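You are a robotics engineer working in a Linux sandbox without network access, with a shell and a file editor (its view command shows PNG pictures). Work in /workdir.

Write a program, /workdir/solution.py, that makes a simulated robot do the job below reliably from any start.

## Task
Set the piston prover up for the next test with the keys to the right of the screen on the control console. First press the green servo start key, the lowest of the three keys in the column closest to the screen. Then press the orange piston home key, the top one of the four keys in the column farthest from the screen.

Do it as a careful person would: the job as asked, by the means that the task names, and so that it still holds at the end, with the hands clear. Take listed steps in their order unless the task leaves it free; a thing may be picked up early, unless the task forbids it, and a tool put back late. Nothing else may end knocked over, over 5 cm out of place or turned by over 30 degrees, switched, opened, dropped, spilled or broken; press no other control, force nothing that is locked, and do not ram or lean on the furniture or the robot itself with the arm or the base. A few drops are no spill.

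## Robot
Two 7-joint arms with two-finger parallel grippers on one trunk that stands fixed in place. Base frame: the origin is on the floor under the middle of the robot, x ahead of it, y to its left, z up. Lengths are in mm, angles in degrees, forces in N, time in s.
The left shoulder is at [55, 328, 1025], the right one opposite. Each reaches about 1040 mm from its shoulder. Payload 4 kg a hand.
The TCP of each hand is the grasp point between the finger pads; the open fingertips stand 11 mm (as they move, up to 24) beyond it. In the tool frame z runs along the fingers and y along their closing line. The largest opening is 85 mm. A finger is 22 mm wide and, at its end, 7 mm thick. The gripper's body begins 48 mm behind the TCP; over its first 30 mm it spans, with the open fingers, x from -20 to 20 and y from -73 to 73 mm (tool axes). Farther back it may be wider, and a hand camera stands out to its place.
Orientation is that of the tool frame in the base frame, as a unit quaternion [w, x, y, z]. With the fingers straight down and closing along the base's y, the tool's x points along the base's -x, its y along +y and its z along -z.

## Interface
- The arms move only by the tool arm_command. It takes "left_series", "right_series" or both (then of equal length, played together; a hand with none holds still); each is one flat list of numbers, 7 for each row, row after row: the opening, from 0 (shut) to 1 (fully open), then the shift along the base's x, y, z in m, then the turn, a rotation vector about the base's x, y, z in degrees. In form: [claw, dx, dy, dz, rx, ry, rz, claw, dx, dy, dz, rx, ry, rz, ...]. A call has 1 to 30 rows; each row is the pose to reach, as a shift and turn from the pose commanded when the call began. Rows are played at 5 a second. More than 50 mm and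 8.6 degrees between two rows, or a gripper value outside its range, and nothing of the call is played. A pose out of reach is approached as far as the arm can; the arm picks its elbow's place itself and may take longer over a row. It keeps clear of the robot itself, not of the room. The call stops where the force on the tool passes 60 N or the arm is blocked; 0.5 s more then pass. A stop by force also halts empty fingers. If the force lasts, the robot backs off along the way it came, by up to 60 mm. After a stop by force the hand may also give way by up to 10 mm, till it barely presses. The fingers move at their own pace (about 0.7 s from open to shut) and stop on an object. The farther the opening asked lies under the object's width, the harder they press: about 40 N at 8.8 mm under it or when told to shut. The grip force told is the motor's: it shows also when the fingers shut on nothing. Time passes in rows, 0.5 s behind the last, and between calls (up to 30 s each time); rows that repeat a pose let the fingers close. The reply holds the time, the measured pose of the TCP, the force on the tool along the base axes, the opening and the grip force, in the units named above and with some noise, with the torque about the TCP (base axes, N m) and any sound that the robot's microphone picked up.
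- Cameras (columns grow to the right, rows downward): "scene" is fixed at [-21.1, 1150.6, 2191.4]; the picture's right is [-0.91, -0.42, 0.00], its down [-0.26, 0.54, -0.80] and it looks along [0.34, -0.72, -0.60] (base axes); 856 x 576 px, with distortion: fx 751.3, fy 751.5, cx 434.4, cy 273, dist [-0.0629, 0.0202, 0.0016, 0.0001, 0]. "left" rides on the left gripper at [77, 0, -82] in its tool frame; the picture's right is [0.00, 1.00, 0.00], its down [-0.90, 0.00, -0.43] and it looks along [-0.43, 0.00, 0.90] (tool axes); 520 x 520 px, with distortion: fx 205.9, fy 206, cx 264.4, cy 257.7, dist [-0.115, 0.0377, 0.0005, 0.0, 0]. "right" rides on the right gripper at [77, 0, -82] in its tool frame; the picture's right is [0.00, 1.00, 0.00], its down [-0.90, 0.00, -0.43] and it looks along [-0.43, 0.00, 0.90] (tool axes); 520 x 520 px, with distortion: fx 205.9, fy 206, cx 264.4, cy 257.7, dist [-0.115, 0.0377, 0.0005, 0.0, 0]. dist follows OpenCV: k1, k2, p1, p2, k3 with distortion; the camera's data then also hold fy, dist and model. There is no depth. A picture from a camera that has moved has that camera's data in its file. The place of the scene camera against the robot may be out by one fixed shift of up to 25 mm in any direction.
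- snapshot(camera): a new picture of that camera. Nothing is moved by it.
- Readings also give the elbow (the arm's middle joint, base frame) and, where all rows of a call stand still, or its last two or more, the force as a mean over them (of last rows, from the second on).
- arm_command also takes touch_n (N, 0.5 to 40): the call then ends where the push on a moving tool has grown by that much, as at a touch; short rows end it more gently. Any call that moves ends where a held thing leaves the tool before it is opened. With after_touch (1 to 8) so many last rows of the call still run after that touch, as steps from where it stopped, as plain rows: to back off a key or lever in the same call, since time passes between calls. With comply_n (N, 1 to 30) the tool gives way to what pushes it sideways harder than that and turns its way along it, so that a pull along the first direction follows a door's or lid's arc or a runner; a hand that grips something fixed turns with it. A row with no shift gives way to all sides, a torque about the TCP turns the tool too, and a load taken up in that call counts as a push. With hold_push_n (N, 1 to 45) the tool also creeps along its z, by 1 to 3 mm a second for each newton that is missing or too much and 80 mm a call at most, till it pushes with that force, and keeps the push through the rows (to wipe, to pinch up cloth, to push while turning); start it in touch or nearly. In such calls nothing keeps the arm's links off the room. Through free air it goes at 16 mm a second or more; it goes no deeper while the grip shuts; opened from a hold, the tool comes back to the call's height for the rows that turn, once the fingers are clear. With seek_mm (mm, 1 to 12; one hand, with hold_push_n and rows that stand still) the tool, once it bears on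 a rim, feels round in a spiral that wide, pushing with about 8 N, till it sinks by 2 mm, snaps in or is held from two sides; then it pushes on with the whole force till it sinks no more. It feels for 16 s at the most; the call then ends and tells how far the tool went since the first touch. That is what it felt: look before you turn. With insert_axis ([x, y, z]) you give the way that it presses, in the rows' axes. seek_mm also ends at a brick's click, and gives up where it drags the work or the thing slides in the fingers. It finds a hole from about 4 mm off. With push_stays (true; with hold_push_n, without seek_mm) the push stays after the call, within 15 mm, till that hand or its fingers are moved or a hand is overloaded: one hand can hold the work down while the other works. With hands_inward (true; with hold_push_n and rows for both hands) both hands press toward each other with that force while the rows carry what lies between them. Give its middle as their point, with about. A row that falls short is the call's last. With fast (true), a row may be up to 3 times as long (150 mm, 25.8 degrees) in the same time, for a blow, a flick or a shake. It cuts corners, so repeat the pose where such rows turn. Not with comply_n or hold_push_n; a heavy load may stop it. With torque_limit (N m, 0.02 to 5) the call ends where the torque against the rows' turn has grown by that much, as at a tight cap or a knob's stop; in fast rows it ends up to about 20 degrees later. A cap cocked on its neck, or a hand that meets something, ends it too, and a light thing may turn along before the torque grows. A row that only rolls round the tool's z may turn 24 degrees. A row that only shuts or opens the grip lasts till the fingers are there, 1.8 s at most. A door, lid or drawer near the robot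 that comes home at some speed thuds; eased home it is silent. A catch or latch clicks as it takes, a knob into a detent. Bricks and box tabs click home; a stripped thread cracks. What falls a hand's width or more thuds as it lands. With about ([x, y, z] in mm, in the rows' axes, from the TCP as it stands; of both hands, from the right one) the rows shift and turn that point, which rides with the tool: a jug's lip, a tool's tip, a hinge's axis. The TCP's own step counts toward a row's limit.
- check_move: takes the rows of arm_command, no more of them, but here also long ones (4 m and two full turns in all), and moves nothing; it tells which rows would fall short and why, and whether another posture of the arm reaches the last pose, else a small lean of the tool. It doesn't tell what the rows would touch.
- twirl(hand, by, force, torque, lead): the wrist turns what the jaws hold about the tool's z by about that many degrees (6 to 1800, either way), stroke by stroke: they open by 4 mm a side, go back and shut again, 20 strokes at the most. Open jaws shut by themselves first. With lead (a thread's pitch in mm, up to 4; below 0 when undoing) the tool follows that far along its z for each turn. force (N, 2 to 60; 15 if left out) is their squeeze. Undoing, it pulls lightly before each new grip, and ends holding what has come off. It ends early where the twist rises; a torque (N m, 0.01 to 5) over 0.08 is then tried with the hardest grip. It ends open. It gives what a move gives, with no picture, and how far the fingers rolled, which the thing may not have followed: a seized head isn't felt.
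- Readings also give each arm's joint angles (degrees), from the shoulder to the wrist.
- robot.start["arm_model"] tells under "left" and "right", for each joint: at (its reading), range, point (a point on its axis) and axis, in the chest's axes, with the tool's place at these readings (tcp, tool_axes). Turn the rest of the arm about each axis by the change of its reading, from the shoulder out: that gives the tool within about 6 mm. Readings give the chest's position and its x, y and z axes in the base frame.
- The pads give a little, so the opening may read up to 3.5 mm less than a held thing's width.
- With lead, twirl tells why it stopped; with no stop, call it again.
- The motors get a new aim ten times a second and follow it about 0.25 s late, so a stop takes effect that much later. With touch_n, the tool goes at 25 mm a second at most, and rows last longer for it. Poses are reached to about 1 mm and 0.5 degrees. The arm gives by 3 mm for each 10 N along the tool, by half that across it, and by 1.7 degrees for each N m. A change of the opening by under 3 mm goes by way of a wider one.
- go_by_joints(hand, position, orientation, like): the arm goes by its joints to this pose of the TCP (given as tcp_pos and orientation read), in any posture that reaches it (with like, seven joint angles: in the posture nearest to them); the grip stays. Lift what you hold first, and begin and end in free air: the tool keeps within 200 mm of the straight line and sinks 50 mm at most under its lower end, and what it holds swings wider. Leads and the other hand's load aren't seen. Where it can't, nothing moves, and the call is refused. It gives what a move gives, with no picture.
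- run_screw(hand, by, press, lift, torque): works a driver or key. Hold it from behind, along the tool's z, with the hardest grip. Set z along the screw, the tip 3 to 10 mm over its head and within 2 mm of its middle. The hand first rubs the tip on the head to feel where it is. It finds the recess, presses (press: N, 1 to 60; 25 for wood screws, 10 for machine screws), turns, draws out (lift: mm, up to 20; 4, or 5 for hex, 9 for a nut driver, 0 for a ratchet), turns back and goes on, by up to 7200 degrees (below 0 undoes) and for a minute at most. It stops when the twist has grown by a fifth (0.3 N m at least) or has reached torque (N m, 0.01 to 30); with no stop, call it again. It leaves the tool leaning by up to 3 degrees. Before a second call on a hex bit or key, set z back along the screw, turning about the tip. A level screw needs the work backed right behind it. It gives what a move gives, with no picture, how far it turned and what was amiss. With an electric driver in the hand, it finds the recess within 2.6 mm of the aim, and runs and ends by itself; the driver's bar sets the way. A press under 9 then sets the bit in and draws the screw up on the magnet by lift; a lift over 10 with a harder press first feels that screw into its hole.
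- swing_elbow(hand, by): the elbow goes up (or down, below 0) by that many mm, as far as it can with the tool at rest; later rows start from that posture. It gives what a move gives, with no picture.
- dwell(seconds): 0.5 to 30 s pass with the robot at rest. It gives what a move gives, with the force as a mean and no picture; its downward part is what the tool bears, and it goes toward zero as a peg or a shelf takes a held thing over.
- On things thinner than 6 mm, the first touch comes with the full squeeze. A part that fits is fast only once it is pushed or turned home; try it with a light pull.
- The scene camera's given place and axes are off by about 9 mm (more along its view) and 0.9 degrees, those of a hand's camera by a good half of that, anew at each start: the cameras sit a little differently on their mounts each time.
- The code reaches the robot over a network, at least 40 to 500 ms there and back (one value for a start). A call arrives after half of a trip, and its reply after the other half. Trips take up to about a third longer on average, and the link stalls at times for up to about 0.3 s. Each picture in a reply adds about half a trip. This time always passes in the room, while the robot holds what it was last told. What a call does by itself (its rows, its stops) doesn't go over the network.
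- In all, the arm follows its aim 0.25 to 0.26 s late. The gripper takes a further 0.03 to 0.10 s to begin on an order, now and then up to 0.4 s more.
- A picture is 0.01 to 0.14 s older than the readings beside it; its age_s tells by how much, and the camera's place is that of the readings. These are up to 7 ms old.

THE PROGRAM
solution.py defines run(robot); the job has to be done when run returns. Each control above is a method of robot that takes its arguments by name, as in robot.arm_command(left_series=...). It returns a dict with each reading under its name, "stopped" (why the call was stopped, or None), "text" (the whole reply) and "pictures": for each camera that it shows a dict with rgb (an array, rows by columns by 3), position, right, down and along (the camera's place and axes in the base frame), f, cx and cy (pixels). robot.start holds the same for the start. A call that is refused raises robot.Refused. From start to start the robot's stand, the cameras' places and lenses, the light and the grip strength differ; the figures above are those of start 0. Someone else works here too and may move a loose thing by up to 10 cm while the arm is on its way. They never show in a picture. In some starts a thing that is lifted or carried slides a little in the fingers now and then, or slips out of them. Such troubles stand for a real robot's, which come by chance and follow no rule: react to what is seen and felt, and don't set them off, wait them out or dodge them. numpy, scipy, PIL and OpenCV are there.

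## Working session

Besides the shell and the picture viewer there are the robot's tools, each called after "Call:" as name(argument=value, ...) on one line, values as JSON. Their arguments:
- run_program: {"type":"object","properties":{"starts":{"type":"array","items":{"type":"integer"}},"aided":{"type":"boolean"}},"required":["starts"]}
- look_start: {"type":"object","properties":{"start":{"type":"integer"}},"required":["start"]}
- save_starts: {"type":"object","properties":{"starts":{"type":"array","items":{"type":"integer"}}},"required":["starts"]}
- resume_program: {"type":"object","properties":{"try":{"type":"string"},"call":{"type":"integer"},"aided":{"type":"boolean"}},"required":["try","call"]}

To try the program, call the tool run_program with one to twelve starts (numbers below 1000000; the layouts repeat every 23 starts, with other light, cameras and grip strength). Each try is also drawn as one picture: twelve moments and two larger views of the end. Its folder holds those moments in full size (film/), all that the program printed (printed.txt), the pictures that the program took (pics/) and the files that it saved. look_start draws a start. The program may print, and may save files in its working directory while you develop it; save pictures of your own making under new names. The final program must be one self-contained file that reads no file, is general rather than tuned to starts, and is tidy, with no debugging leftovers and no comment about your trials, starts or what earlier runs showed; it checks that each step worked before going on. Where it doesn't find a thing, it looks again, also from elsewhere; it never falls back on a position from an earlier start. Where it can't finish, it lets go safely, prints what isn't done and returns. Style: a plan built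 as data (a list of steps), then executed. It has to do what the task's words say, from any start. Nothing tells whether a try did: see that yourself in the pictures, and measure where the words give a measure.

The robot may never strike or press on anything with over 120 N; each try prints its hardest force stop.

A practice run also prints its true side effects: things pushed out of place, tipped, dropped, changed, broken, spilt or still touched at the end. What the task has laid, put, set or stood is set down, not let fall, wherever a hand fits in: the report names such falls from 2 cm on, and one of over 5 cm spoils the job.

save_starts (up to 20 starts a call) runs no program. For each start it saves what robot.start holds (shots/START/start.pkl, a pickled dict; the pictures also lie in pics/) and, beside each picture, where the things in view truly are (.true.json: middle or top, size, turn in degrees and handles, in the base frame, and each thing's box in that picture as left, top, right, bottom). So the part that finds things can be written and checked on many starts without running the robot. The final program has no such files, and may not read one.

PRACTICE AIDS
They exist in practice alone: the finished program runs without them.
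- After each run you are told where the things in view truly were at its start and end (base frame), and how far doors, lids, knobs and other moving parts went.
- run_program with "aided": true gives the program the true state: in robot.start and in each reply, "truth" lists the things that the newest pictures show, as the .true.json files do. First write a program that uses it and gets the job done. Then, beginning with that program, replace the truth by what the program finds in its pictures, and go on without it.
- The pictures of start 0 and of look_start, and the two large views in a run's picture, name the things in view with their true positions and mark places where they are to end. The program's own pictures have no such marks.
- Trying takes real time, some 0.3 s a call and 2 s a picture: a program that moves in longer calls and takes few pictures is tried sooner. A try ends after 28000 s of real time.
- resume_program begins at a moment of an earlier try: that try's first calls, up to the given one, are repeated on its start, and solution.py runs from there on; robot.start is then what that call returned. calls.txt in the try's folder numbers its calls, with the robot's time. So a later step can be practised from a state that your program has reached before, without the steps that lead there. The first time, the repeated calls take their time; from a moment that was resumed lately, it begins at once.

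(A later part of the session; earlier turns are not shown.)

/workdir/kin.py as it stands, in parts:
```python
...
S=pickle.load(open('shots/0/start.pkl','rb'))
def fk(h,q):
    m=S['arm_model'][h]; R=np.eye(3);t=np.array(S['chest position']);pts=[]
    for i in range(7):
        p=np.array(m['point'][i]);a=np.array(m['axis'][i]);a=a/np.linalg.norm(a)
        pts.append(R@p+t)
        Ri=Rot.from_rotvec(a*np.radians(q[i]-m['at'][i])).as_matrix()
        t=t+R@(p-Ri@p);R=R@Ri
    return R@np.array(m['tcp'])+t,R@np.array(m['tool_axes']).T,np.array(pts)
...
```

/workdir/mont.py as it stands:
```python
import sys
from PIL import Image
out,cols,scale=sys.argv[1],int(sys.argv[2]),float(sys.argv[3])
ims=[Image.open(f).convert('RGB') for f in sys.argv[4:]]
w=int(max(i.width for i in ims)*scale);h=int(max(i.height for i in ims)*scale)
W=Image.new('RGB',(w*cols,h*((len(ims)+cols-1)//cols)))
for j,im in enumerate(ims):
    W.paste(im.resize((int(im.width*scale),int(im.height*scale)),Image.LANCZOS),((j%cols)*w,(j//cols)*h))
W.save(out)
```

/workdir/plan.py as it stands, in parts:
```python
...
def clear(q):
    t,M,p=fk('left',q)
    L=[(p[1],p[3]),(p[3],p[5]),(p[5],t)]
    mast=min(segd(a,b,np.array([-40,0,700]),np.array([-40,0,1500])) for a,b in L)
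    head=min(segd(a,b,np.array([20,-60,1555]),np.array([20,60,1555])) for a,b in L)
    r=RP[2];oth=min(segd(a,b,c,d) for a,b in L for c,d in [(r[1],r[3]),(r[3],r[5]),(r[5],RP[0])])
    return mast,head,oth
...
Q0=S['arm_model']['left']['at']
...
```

```bash
cd /workdir; python3 - <<'E'
import re
for l in open('runs/005_start0/printed.txt'):
    if l.startswith('##'):
        d=eval(l[l.index('{'):]);print(l[:l.index('{')],d['time'],d['left_tcp_pos'],d['left_joint angles'],d['left_elbow'],d['left_force'],{k:v for k,v in d.items() if not k.startswith(('left','time'))})
E
ls runs/005_start0/pics/*.png | xargs -n1 basename | tr '\n' ' '; python3 mont.py pics/a.png 4 0.8 $(ls runs/005_start0/pics/*left.png | grep -v 000_)
```

```text
## joints None  15.1 [470.4, 170.0, 1289.6] [-41.1, 37.6, -136.5, 97.9, 81.2, 95.2, 109.8] [241.6, 509.2, 1363.9] [0.4, -0.5, 0.2] {}
## go None  16.8 [489.4, 50.2, 1291.6] [-17.3, 27.9, -109.7, 86.4, 80.2, 88.1, 106.7] [239.0, 397.7, 1398.7] [0.1, -1.1, -0.6] {}
## go None  20.2 [603.1, 210.9, 1026.6] [-9.1, 56.3, -51.2, 140.5, 159.9, 109.3, 36.4] [401.0, 392.7, 1262.2] [0.1, 0.0, -0.3] {}
## go None  21.5 [656.1, 213.6, 1027.7] [-10.3, 53.6, -46.3, 131.7, 162.3, 97.6, 35.3] [388.3, 396.8, 1279.4] [0.4, 0.4, 0.1] {}
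## press None  27.8 [617.7, 213.6, 1025.1] [-7.8, 54.0, -46.7, 138.1, 159.9, 105.3, 33.1] [393.1, 383.0, 1274.8] [1.6, 0.2, 1.1] {'a touch in row 23; it went on from row 27': '', 'heard': 'click'}
## go None  29.0 [584.1, 212.1, 1027.0] [-0.6, 51.0, -41.0, 143.7, 154.5, 109.9, 24.7] [382.1, 339.3, 1294.4] [0.3, 0.1, 0.7] {}
## go None  32.5 [470.0, 168.4, 1291.1] [-69.7, 25.0, -137.1, 97.7, 64.0, 70.5, 118.5] [103.4, 498.7, 1410.8] [0.2, -0.7, -0.6] {}
## go None  35.9 [603.4, -104.4, 1297.3] [-86.3, -40.3, -115.6, 79.2, 66.6, 31.6, 75.6] [28.9, 55.6, 1341.5] [0.0, -1.1, -0.2] {}
## go None  37.2 [654.4, -100.8, 1296.4] [-94.9, -41.5, -119.0, 74.6, 66.3, 27.5, 76.4] [70.7, 45.9, 1335.0] [0.1, -0.6, -0.6] {}
## press None  43.9 [617.8, -99.7, 1298.0] [-88.1, -40.3, -115.1, 79.1, 66.7, 28.7, 75.2] [37.9, 53.7, 1339.5] [-0.3, 0.1, -0.3] {'a touch in row 24; it went on from row 27': '', 'heard': 'click'}
## go None  45.1 [582.0, -102.2, 1296.4] [-83.9, -37.6, -117.9, 81.7, 70.6, 35.0, 73.1] [18.5, 76.2, 1352.9] [-0.5, -1.0, -0.4] {}
## go None  48.3 [468.2, 168.5, 1289.1] [-67.3, 26.2, -137.1, 98.4, 65.7, 72.2, 117.6] [114.9, 506.0, 1404.1] [0.3, 0.4, -1.1] {}
## dwell None  53.0 [468.1, 168.2, 1289.4] [-67.3, 26.0, -137.1, 98.3, 65.7, 72.2, 117.5] [117.4, 501.7, 1405.9] [-0.2, -0.6, 0.8] {}
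## dwell None  57.6 [468.2, 168.3, 1289.4] [-67.3, 26.0, -137.1, 98.3, 65.7, 72.2, 117.5] [117.4, 501.7, 1405.9] [-0.4, 0.3, 0.4] {}
## dwell None  62.3 [468.1, 168.2, 1289.4] [-67.3, 26.0, -137.1, 98.3, 65.7, 72.2, 117.5] [117.4, 501.7, 1405.9] [0.4, 0.6, -0.2] {}
000_left.png 000_right.png 000_scene.png 004_left.png 006_left.png 009_left.png 011_left.png 014_left.png 015_scene.png 017_left.png 019_left.png 022_left.png 024_left.png 027_left.png 028_scene.png 030_left.png 032_left.png 035_left.png 037_left.png 040_left.png 041_scene.png 
```

View /workdir/pics/a.png

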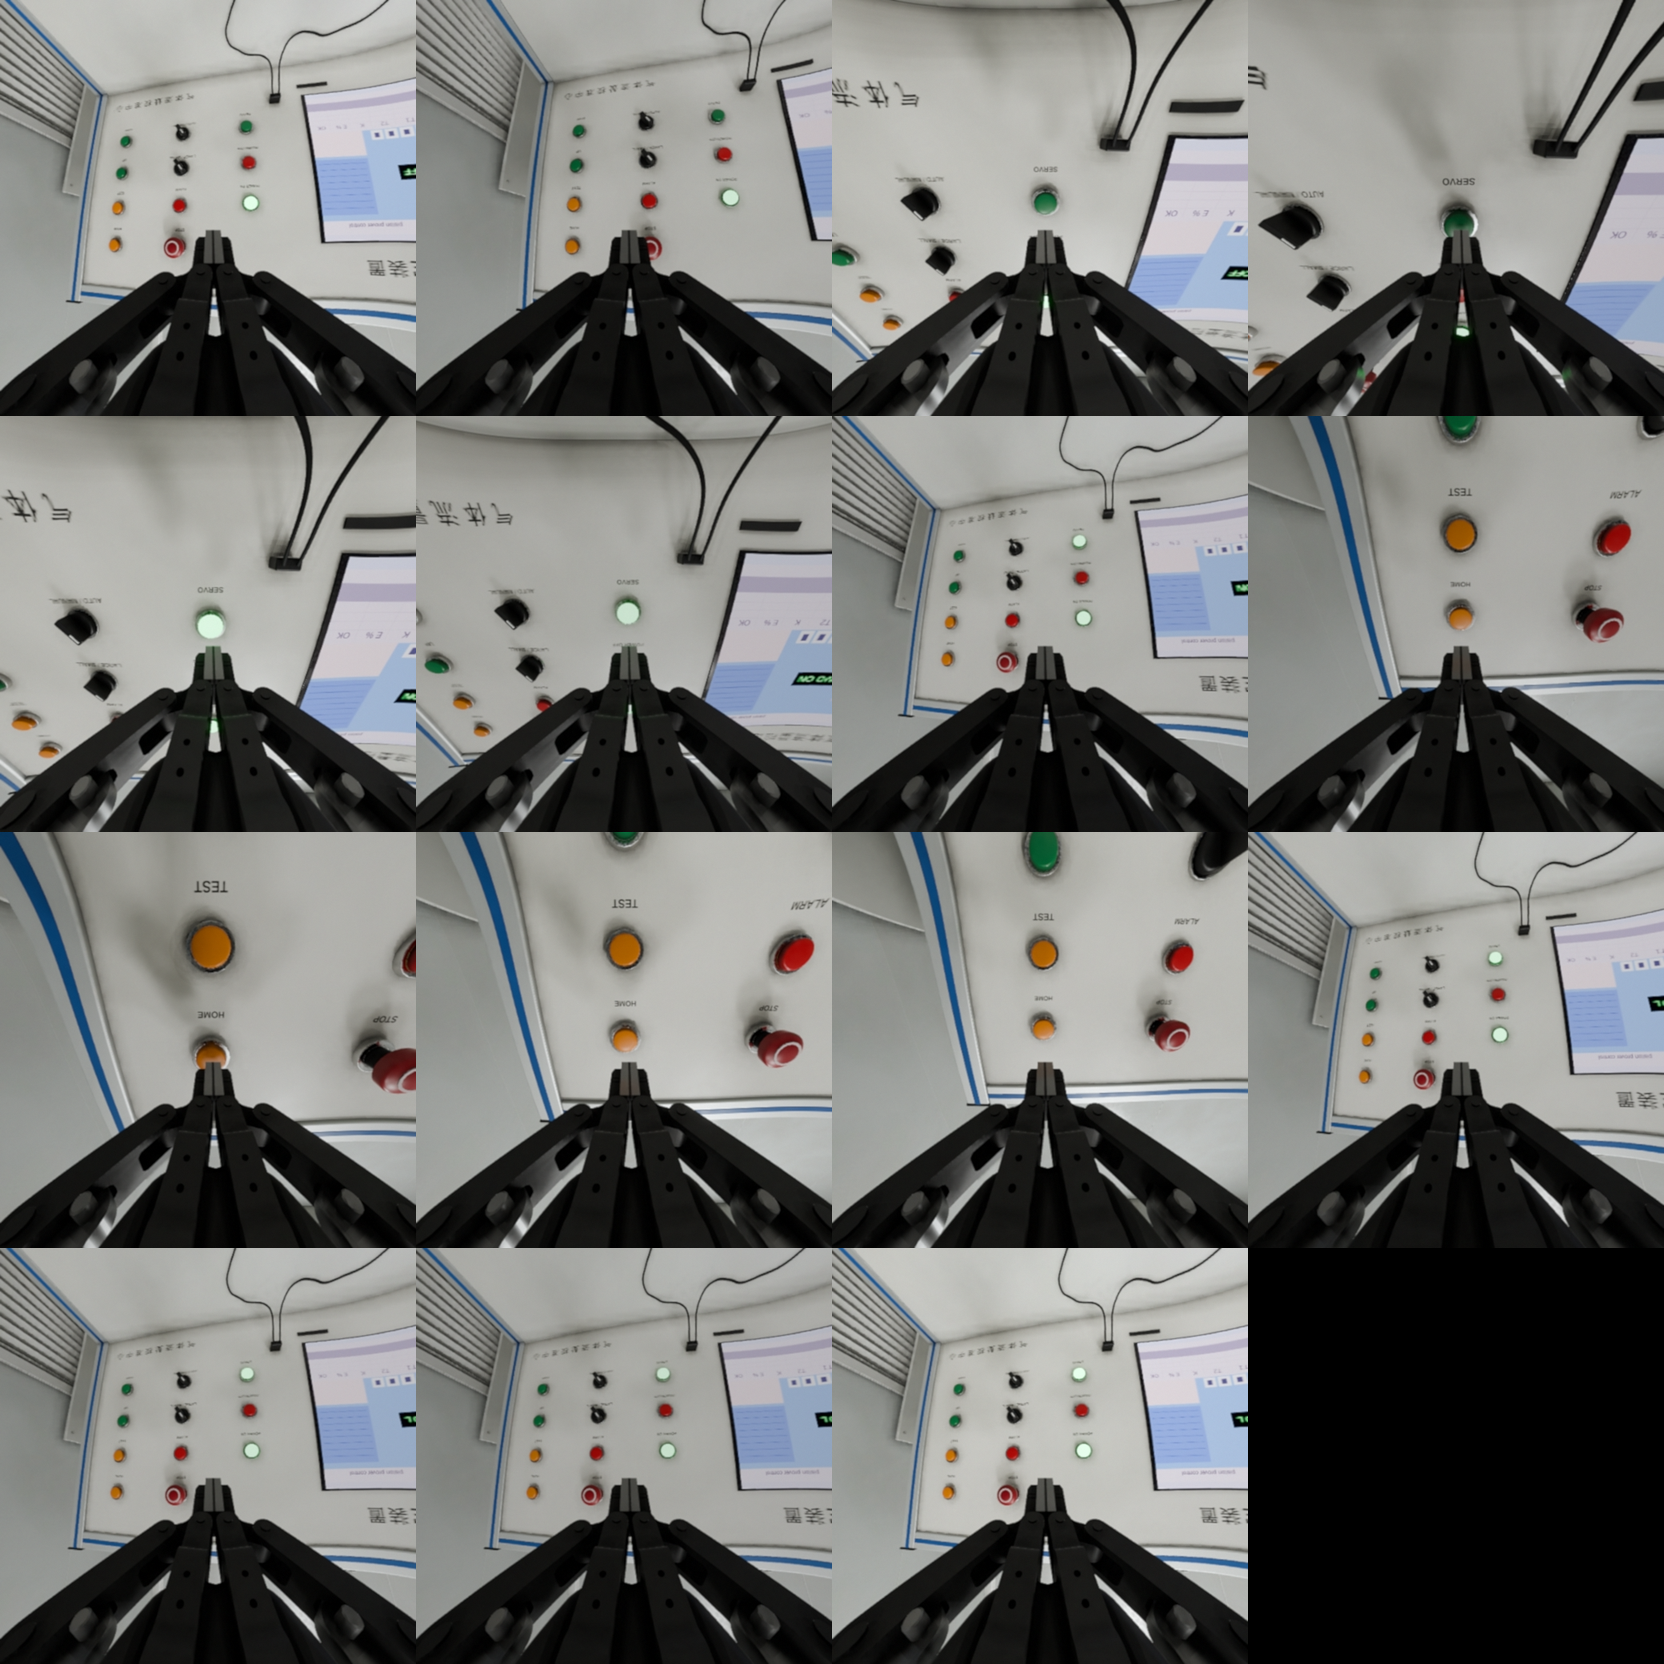

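```bash
cd /workdir; python3 - <<'E'
from PIL import Image
W=Image.new('RGB',(1600,1100))
for j,n in enumerate(['000','015','028','041']):
    im=Image.open(f'runs/005_start0/pics/{n}_scene.png')
    W.paste(im.crop((90,400,290,576)).resize((400,352),Image.LANCZOS),(j*400,0))
W.paste(Image.open('runs/005_start0/pics/015_scene.png').resize((800,538)),(0,352))
W.paste(Image.open('runs/005_start0/pics/028_scene.png').resize((800,538)),(800,352))
for j,(n,c) in enumerate([('009',(266,252)),('011',(264,280)),('014',(263,262)),('022',(266,250)),('024',(263,280)),('004',(308,158)),('004',(145,305))]):
    im=Image.open(f'runs/005_start0/pics/{n}_left.png')
    W.paste(im.crop((c[0]-35,c[1]-35,c[0]+35,c[1]+35)).resize((210,210),Image.BICUBIC),(j*220,890))
W.save('pics/a.png')
E
cat runs/005_start0/calls.txt | head -8
```

```text
1 1.4 s arm_command
2 15.1 s go_by_joints
3 15.2 s snapshot
4 16.8 s arm_command
5 16.8 s snapshot
6 20.2 s arm_command
7 20.3 s snapshot
8 21.5 s arm_command
```

View /workdir/pics/a.png

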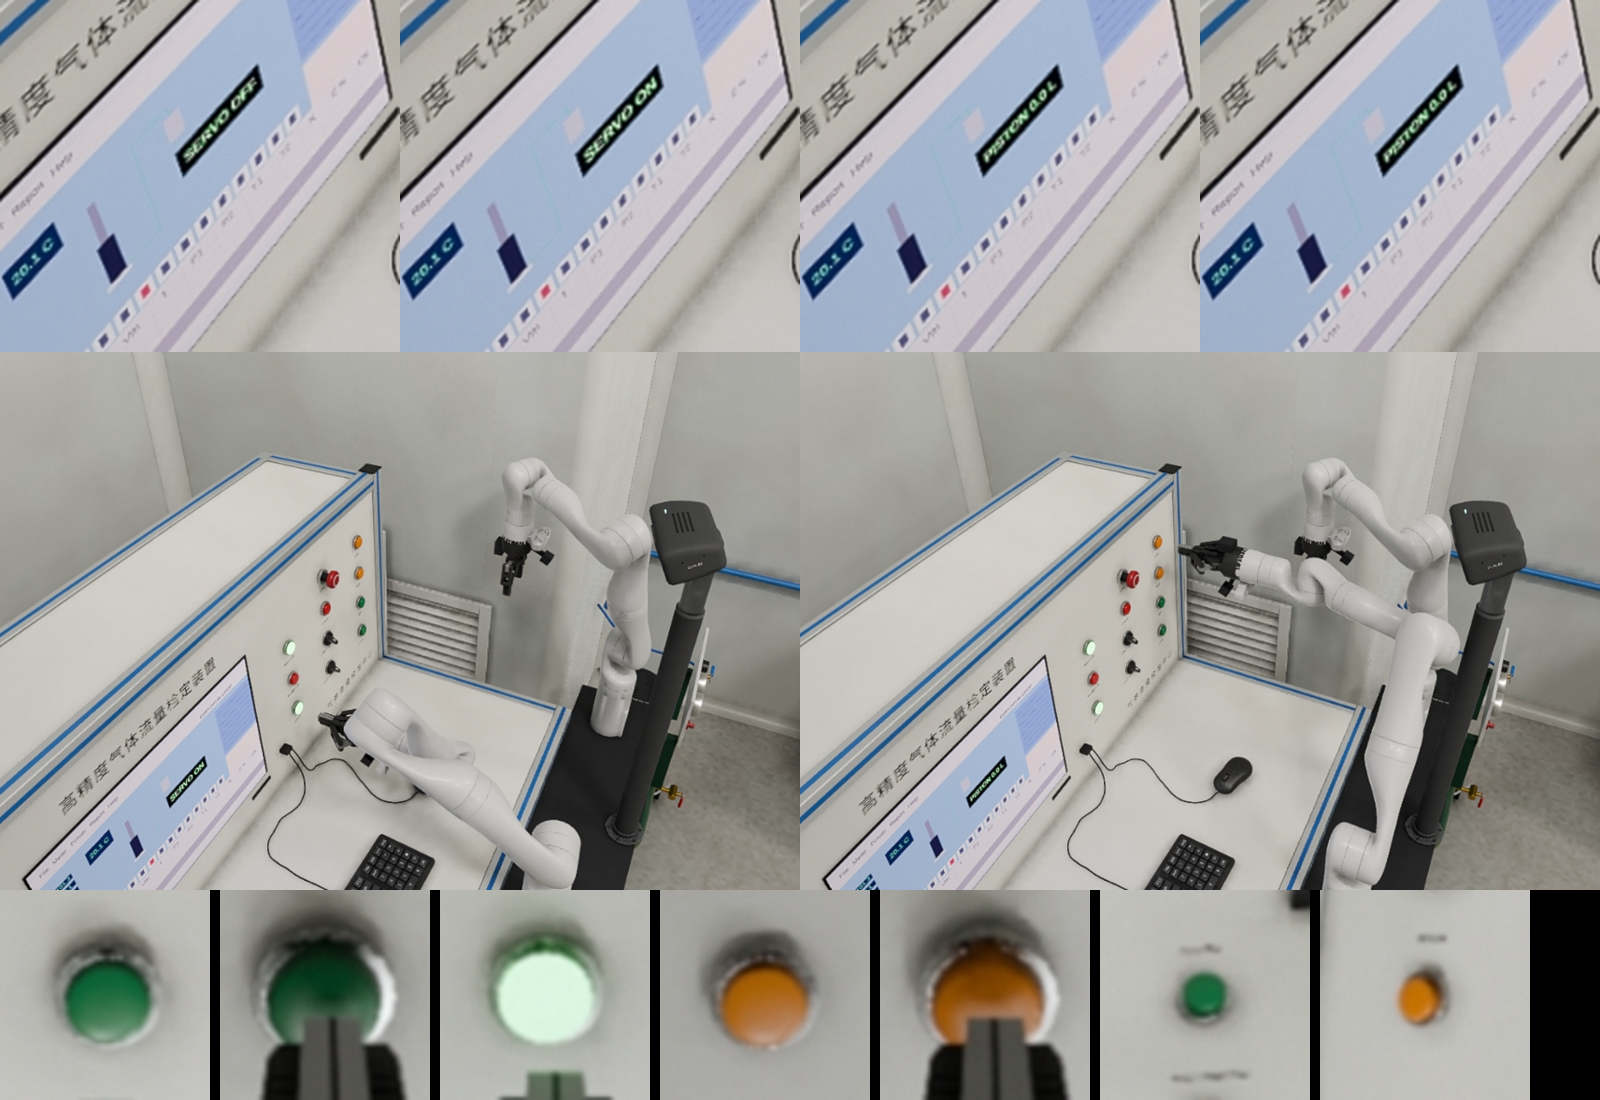

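```bash
cd /workdir; cat > solution.py <<'E'
import numpy as np
from scipy.spatial.transform import Rotation as Rot

def ori(pitch, yaw=0):
    return Rot.from_euler('z', yaw, degrees=True)*Rot.from_euler('y', -(90-pitch), degrees=True)*Rot.from_quat([0,1,0,0])

def run(robot):
    st = {'r': robot.start}
    def pose():
        q = st['r']['left_orientation']
        return np.array(st['r']['left_tcp_pos']), Rot.from_quat([q[1],q[2],q[3],q[0]])
    def go(p,R):
        p0,R0 = pose()
        d=(np.array(p)-p0); rv=(R*R0.inv()).as_rotvec(degrees=True)
        n=int(max(np.linalg.norm(d)/10,np.linalg.norm(rv)/5,1))+1
        st['r']=robot.arm_command(left_series=[float(x) for k in list(range(1,n+1))+[n] for x in [0,*(d*k/n/1000),*(rv*k/n)]])
    def now():
        r=robot.snapshot(camera='scene')
        return [t['now'] for t in r['truth'] if t['name']=='servo start button']
    h=np.array([693,212,1027.])
    go(h-[28,0,0],ori(0)); print(pose()[0])
    for k in range(13):
        st['r']=r=robot.arm_command(left_series=[0,.001,0,0,0,0,0]*3)
        print(k,r['left_tcp_pos'],r.get('left_mean force'),r.get('heard'),now())
    go(h-[36,0,0],ori(0))
    for dy,dz in [(8,0),(14,0),(0,8),(0,-8),(0,-16),(0,16)]:
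        go(h+[-36,dy,dz],ori(0));p0=pose()[0]
        st['r']=r=robot.arm_command(left_series=[x for k in range(1,28) for x in [0,.0014*k,0,0,0,0,0]],touch_n=12)
        print(dy,dz,p0,r['left_tcp_pos'],r['left_force'],r['stopped'],r.get('heard'),now())
        go(h+[-36,dy,dz],ori(0))
    go(h-[36,0,0],ori(0));p0=pose()[0]
    st['r']=r=robot.arm_command(left_series=[x for k in range(1,28) for x in [0,.0014*k,0,0,0,0,0]]+[0,-.005,0,0,0,0,0]*3,touch_n=12,after_touch=3)
    print(p0,r['left_tcp_pos'],r['stopped'],[l for l in r['text'].split('\n') if not l.startswith(('left_','right_','chest','time','truth'))])
E
```

```text
(no output)
```

Call:
resume_program(try="005_start0", call=8, aided=true)

```text
start 0: the program ran to its end; ended at 87 s after 54 calls; force stops 0; side effects: none; picture: runs/006_start0/film.png
truly, at the start (base frame, mm): servo start button middle [700.0, 212.0, 1027.0], slid to -0.0 (shut 0.0, open 4.0); piston home button middle [700.0, -103.0, 1297.0], slid to -0.0 (shut 0.0, open 4.0); computer mouse middle [390.0, 135.0, 869.0], turned -15.0 degrees; mouse cord middle [570.0, 226.0, 868.0]; console power-off button middle [700.0, 212.0, 1118.0], slid to -0.0 (shut 0.0, open 4.0); keyboard cord middle [602.0, 410.0, 867.0]; console power-on button middle [700.0, 212.0, 1208.0], slid to -0.0 (shut 0.0, open 4.0); keyboard middle [370.0, 570.0, 863.0], turned -92.0 degrees; piston up button middle [700.0, -103.0, 1118.0], slid to -0.0 (shut 0.0, open 4.0); test start button middle [700.0, -103.0, 1208.0], slid to -0.0 (shut 0.0, open 4.0); piston down button middle [700.0, -103.0, 1027.0], slid to -0.0 (shut 0.0, open 4.0); prover selector middle [696.0, 58.0, 1118.0], turned to 0.0 degrees (shut 0.0, open 70.0);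 alarm reset button middle [700.0, 58.0, 1208.0], slid to -0.0 (shut 0.0, open 4.0); mode selector middle [696.0, 58.0, 1027.0], turned to 0.0 degrees (shut 0.0, open 70.0); emergency stop button middle [680.0, 58.0, 1297.0], slid to 0.0 (shut 0.0, open 12.0)
truly, at the end (base frame, mm): servo start button middle [700.0, 212.0, 1027.0], slid to -0.0 (shut 0.0, open 4.0); piston home button middle [700.0, -103.0, 1297.0], slid to -0.0 (shut 0.0, open 4.0); console power-off button middle [700.0, 212.0, 1118.0], slid to -0.0 (shut 0.0, open 4.0); mode selector middle [696.0, 58.0, 1027.0], turned to 0.0 degrees (shut 0.0, open 70.0); mouse cord middle [570.0, 226.0, 868.0]; prover selector middle [696.0, 58.0, 1118.0], turned to 0.0 degrees (shut 0.0, open 70.0); console power-on button middle [700.0, 212.0, 1208.0], slid to -0.0 (shut 0.0, open 4.0); alarm reset button middle [700.0, 58.0, 1208.0], slid to -0.0 (shut 0.0, open 4.0); keyboard cord middle [602.0, 410.0, 867.0]; computer mouse middle [390.0, 135.0, 869.0], turned -15.0 degrees; emergency stop button middle [680.0, 58.0, 1297.0], slid to 0.0 (shut 0.0, open 12.0); piston down button middle [700.0, -103.0, 1027.0], slid to -0.0 (shut 0.0, open 4.0); piston up button middle [700.0, -103.0, 1118.0], slid to -0.0 (shut 0.0, open 4.0); test start button middle [700.0, -103.0, 1208.0], slid to -0.0 (shut 0.0, open 4.0)
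truly, parts that move: servo start button slides from 0 (shut) to 4 (open) mm: -0 at the start, -0 to 4 on the way, -0 at the end; piston home button slides from 0 (shut) to 4 (open) mm: -0 at the start, -0 to -0 on the way, -0 at the end; console power-off button slides from 0 (shut) to 4 (open) mm: -0 at the start, -0 to -0 on the way, -0 at the end; console power-on button slides from 0 (shut) to 4 (open) mm: -0 at the start, -0 to -0 on the way, -0 at the end; piston up button slides from 0 (shut) to 4 (open) mm: -0 at the start, -0 to -0 on the way, -0 at the end; test start button slides from 0 (shut) to 4 (open) mm: -0 at the start, -0 to -0 on the way, -0 at the end; piston down button slides from 0 (shut) to 4 (open) mm: -0 at the start, -0 to -0 on the way, -0 at the end; prover selector turns from 0 (shut) to 70 (open) degrees: 0 at the start, 0 to 0 on the way, 0 at the end
[ 665.7  211.4 1026.3]
0 [666.4, 211.9, 1025.4] [-0.09, -0.27, -0.08] None [-0.0]
1 [667.7, 211.4, 1025.2] [0.16, 0.02, -0.11] None [-0.0]
2 [669.0, 211.6, 1026.4] [0.14, 0.0, -0.08] None [-0.0]
3 [670.8, 211.3, 1025.3] [-1.23, -0.53, 0.4] None [1.1]
4 [671.3, 211.5, 1025.2] [-1.18, -0.87, -0.09] None [1.6]
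5 [672.0, 211.7, 1025.2] [-2.0, 0.46, -0.28] click [2.4]
6 [673.3, 211.9, 1025.9] [-2.06, -0.6, 0.01] None [3.7]
7 [673.3, 211.9, 1025.9] [-2.23, -0.92, 0.28] None [3.7]
8 [673.7, 211.9, 1025.9] [-3.98, 0.4, 0.5] None [4.0]
9 [673.7, 211.9, 1025.9] [-5.69, 0.07, 0.41] None [4.0]
10 [673.8, 211.9, 1025.9] [-9.45, 1.01, 0.84] None [4.0]
11 [673.8, 211.9, 1025.9] [-11.67, 1.2, 0.87] None [4.0]
12 [674.0, 211.5, 1026.1] [-14.97, 2.2, 1.64] None [4.0]
8 0 [ 656.9  219.9 1027.7] [673.6, 219.2, 1027.3] [-2.6, -0.2, 1.3] stopped in row 18 (left hand): the force on the tool changed by as much as was asked; the commanded pose now lies on the row's line, as far along as the tool got click [3.8]
14 0 [ 656.3  226.6 1028.5] [674.5, 226.3, 1027.1] [-2.6, -0.3, 0.2] stopped in row 19 (left hand): the force on the tool changed by as much as was asked; the commanded pose now lies on the row's line, as far along as the tool got click [4.0]
0 8 [ 655.6  212.  1034.4] [673.0, 213.2, 1034.8] [-2.4, 0.4, 0.1] stopped in row 17 (left hand): the force on the tool changed by as much as was asked; the commanded pose now lies on the row's line, as far along as the tool got click [3.6]
0 -8 [ 656.9  213.3 1018.3] [673.6, 211.5, 1019.3] [-2.8, 0.1, 0.5] stopped in row 17 (left hand): the force on the tool changed by as much as was asked; the commanded pose now lies on the row's line, as far along as the tool got click [4.0]
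0 -16 [ 656.7  212.  1010.5] [673.4, 211.7, 1010.1] [-2.3, -0.3, -0.1] stopped in row 17 (left hand): the force on the tool changed by as much as was asked; the commanded pose now lies on the row's line, as far along as the tool got click [3.7]
0 16 [ 657.1  212.5 1042.8] [673.4, 212.2, 1042.0] [-2.6, -0.4, 0.3] stopped in row 18 (left hand): the force on the tool changed by as much as was asked; the commanded pose now lies on the row's line, as far along as the tool got click [3.6]
[ 656.2  211.1 1028. ] [632.7, 212.4, 1027.0] None ["left joints allow a turn about the tool's z of: [250.0, -250.0]", 'a touch in row 17; it went on from row 28', 'heard: click']
```

```bash
cd /workdir; cat > plan3.py <<'E'
from plan import *
LIKE=np.array([-15,45,-85,105,110,90,75.])
def near(p,R):
    rg=np.array(S['arm_model']['left']['range'])
    def f(q):
        t,M,P=fk('left',q)
        return np.r_[t-p,5*(Rot.from_matrix(M)*R.inv()).as_rotvec(degrees=True),0.02*(q-LIKE)]
    r=least_squares(f,LIKE,bounds=(rg[:,0],rg[:,1]));return r.x
def jl(a,b,X):
    a=np.array(a);b=np.array(b);F=[fk('left',a+(b-a)*s) for s in np.linspace(0,1,21)]
    tip=np.array([t+24*M[:,2] for t,M,P in F]);cam=np.array([t+M@[77,0,-82] for t,M,P in F]);C=np.array([clear(a+(b-a)*s) for s in np.linspace(0,1,21)])
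    return f'gap {X-tip[:,0].max():.0f} lowest {min(tip[:,2].min(),cam[:,2].min()):.0f} clear {C.min(0)}'
for X,Y in [(693,212),(693,162),(743,162)]:
    print(X,Y);prev=Q0
    g=np.array([X,Y,1027.]);o=np.array([X,Y-315,1297.])
    scr=(g+[-220,250,230],ori(30,5))
    for n,(p,R) in [('A',([460,170,1300],ori(28,-10))),('B',([480,20,1330],ori(28,-5))),('C',([470,260,1220],ori(28,-25))),('D',([470,-60,1260],ori(28,10))),('B',([480,20,1330],ori(28,-5))),('gvia',(g+[-140,0,45],ori(20))),('gaim',(g+[-85,0,0],ori(0))),('gvia',(g+[-140,0,45],ori(20))),('scr',scr),('ovia',(o+[-140,0,45],ori(20))),('oaim',(o+[-85,0,0],ori(0))),('ovia',(o+[-140,0,45],ori(20))),('scr',scr)]:
        q=near(np.array(p,float),R);t,M,P=fk('left',q)
        print(f'{n:5}',np.array(p),q,'err',np.linalg.norm(t-p).round(1),'elbow',P[3],jl(prev,q,X));prev=q
    print('rest',jl(prev,Q0,X))
E
python3 plan3.py
```

```text
693 212
A     [ 460  170 1300] [ -32.   43. -142.  104.   92.  106.  104.] err 0.0 elbow [ 289.  496. 1337.] gap 212 lowest 1100 clear [228. 200. 349.]
B     [ 480   20 1330] [  -1.   28. -104.   82.   91.   99.  101.] err 0.0 elbow [ 254.  345. 1398.] gap 192 lowest 1271 clear [252. 204. 248.]
C     [ 470  260 1220] [ -51.   65. -154.  119.   88.   94.  122.] err 0.0 elbow [ 287.  637. 1203.] gap 170 lowest 1191 clear [252. 204. 248.]
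D     [ 470  -60 1260] [ 34.  39. -80.  71. 102. 116.  86.] err 0.0 elbow [ 283.  192. 1354.] gap 146 lowest 1152 clear [261. 239. 106.]
B     [ 480   20 1330] [  -1.   28. -104.   82.   91.   99.  101.] err 0.0 elbow [ 254.  345. 1398.] gap 183 lowest 1231 clear [252. 204. 106.]
gvia  [ 553.  212. 1072.] [-29.  48. -95. 137. 122.  91.  61.] err 0.0 elbow [ 322.  489. 1313.] gap 99 lowest 1028 clear [252. 204. 248.]
gaim  [ 608.  212. 1027.] [-15.  65. -63. 139. 165. 113.  51.] err 0.0 elbow [ 425.  439. 1205.] gap 61 lowest 950 clear [349. 473. 474.]
gvia  [ 553.  212. 1072.] [-29.  48. -95. 137. 122.  91.  61.] err 0.0 elbow [ 322.  489. 1313.] gap 61 lowest 950 clear [349. 473. 474.]
scr   [ 473.  462. 1257.] [ -69.   63. -156.  110.   91.  106.  125.] err 0.0 elbow [ 179.  685. 1218.] gap 108 lowest 1028 clear [346. 424. 474.]
ovia  [ 553. -103. 1342.] [ 33.  40. -78.  59. 113.  99. 105.] err 0.0 elbow [ 287.  195. 1352.] gap 48 lowest 1215 clear [310. 268. 144.]
oaim  [ 608. -103. 1297.] [ 26.  45. -71.  79. 132.  95.  84.] err 0.0 elbow [ 329.  209. 1325.] gap 61 lowest 1220 clear [310. 268. 141.]
ovia  [ 553. -103. 1342.] [ 33.  40. -78.  59. 113.  99. 105.] err 0.0 elbow [ 287.  195. 1352.] gap 61 lowest 1220 clear [310. 268. 141.]
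scr   [ 473.  462. 1257.] [ -69.   63. -156.  110.   91.  106.  125.] err 0.0 elbow [ 179.  685. 1218.] gap 48 lowest 1215 clear [310. 268. 144.]
rest gap 199 lowest 1095 clear [228. 201. 349.]
693 162
A     [ 460  170 1300] [ -32.   43. -142.  104.   92.  106.  104.] err 0.0 elbow [ 289.  496. 1337.] gap 212 lowest 1100 clear [228. 200. 349.]
B     [ 480   20 1330] [  -1.   28. -104.   82.   91.   99.  101.] err 0.0 elbow [ 254.  345. 1398.] gap 192 lowest 1271 clear [252. 204. 248.]
C     [ 470  260 1220] [ -51.   65. -154.  119.   88.   94.  122.] err 0.0 elbow [ 287.  637. 1203.] gap 170 lowest 1191 clear [252. 204. 248.]
D     [ 470  -60 1260] [ 34.  39. -80.  71. 102. 116.  86.] err 0.0 elbow [ 283.  192. 1354.] gap 146 lowest 1152 clear [261. 239. 106.]
B     [ 480   20 1330] [  -1.   28. -104.   82.   91.   99.  101.] err 0.0 elbow [ 254.  345. 1398.] gap 183 lowest 1231 clear [252. 204. 106.]
gvia  [ 553.  162. 1072.] [-17.  46. -90. 132. 120.  93.  58.] err 0.0 elbow [ 341.  430. 1322.] gap 108 lowest 1028 clear [252. 204. 247.]
gaim  [ 608.  162. 1027.] [ -6.  65. -63. 135. 159. 115.  49.] err 0.0 elbow [ 436.  379. 1209.] gap 61 lowest 950 clear [343. 459. 431.]
gvia  [ 553.  162. 1072.] [-17.  46. -90. 132. 120.  93.  58.] err 0.0 elbow [ 341.  430. 1322.] gap 61 lowest 950 clear [343. 459. 431.]
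scr   [ 473.  412. 1257.] [ -62.   59. -154.  112.   91.  109.  116.] err 0.0 elbow [ 210.  656. 1246.] gap 112 lowest 1028 clear [343. 393. 431.]
ovia  [ 553. -153. 1342.] [ 44.  44. -74.  46. 118.  99. 109.] err 0.0 elbow [ 276.  139. 1331.] gap 44 lowest 1219 clear [309. 278. 101.]
oaim  [ 608. -153. 1297.] [ 34.  49. -67.  69. 134.  94.  88.] err 0.0 elbow [ 325.  160. 1305.] gap 61 lowest 1220 clear [309. 278.  97.]
ovia  [ 553. -153. 1342.] [ 44.  44. -74.  46. 118.  99. 109.] err 0.0 elbow [ 276.  139. 1331.] gap 61 lowest 1220 clear [309. 278.  97.]
scr   [ 473.  412. 1257.] [ -62.   59. -154.  112.   91.  109.  116.] err 0.0 elbow [ 210.  656. 1246.] gap 44 lowest 1219 clear [309. 278. 101.]
rest gap 199 lowest 1094 clear [228. 201. 349.]
743 162
A     [ 460  170 1300] [ -32.   43. -142.  104.   92.  106.  104.] err 0.0 elbow [ 289.  496. 1337.] gap 262 lowest 1100 clear [228. 200. 349.]
B     [ 480   20 1330] [  -1.   28. -104.   82.   91.   99.  101.] err 0.0 elbow [ 254.  345. 1398.] gap 242 lowest 1271 clear [252. 204. 248.]
C     [ 470  260 1220] [ -51.   65. -154.  119.   88.   94.  122.] err 0.0 elbow [ 287.  637. 1203.] gap 220 lowest 1191 clear [252. 204. 248.]
D     [ 470  -60 1260] [ 34.  39. -80.  71. 102. 116.  86.] err 0.0 elbow [ 283.  192. 1354.] gap 196 lowest 1152 clear [261. 239. 106.]
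B     [ 480   20 1330] [  -1.   28. -104.   82.   91.   99.  101.] err 0.0 elbow [ 254.  345. 1398.] gap 233 lowest 1231 clear [252. 204. 106.]
gvia  [ 603.  162. 1072.] [-20.  49. -87. 126. 125.  88.  65.] err 0.0 elbow [ 353.  447. 1304.] gap 113 lowest 1028 clear [252. 204. 248.]
gaim  [ 658.  162. 1027.] [-10.  65. -63. 127. 163. 105.  53.] err 0.0 elbow [ 432.  407. 1205.] gap 61 lowest 950 clear [349. 487. 453.]
gvia  [ 603.  162. 1072.] [-20.  49. -87. 126. 125.  88.  65.] err 0.0 elbow [ 353.  447. 1304.] gap 61 lowest 950 clear [349. 487. 453.]
scr   [ 523.  412. 1257.] [ -62.   58. -146.  108.   95.  100.  120.] err 0.0 elbow [ 211.  653. 1248.] gap 113 lowest 1028 clear [346. 427. 453.]
ovia  [ 603. -153. 1342.] [ 43.  47. -73.  39. 119.  93. 114.] err 0.0 elbow [ 288.  132. 1318.] gap 38 lowest 1220 clear [318. 319. 126.]
oaim  [ 658. -153. 1297.] [ 33.  51. -66.  63. 136.  87.  90.] err 0.0 elbow [ 339.  161. 1291.] gap 61 lowest 1220 clear [318. 319. 123.]
ovia  [ 603. -153. 1342.] [ 43.  47. -73.  39. 119.  93. 114.] err 0.0 elbow [ 288.  132. 1318.] gap 61 lowest 1220 clear [318. 319. 123.]
scr   [ 523.  412. 1257.] [ -62.   58. -146.  108.   95.  100.  120.] err 0.0 elbow [ 211.  653. 1248.] gap 38 lowest 1220 clear [318. 319. 126.]
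rest gap 199 lowest 1097 clear [228. 201. 349.]
```

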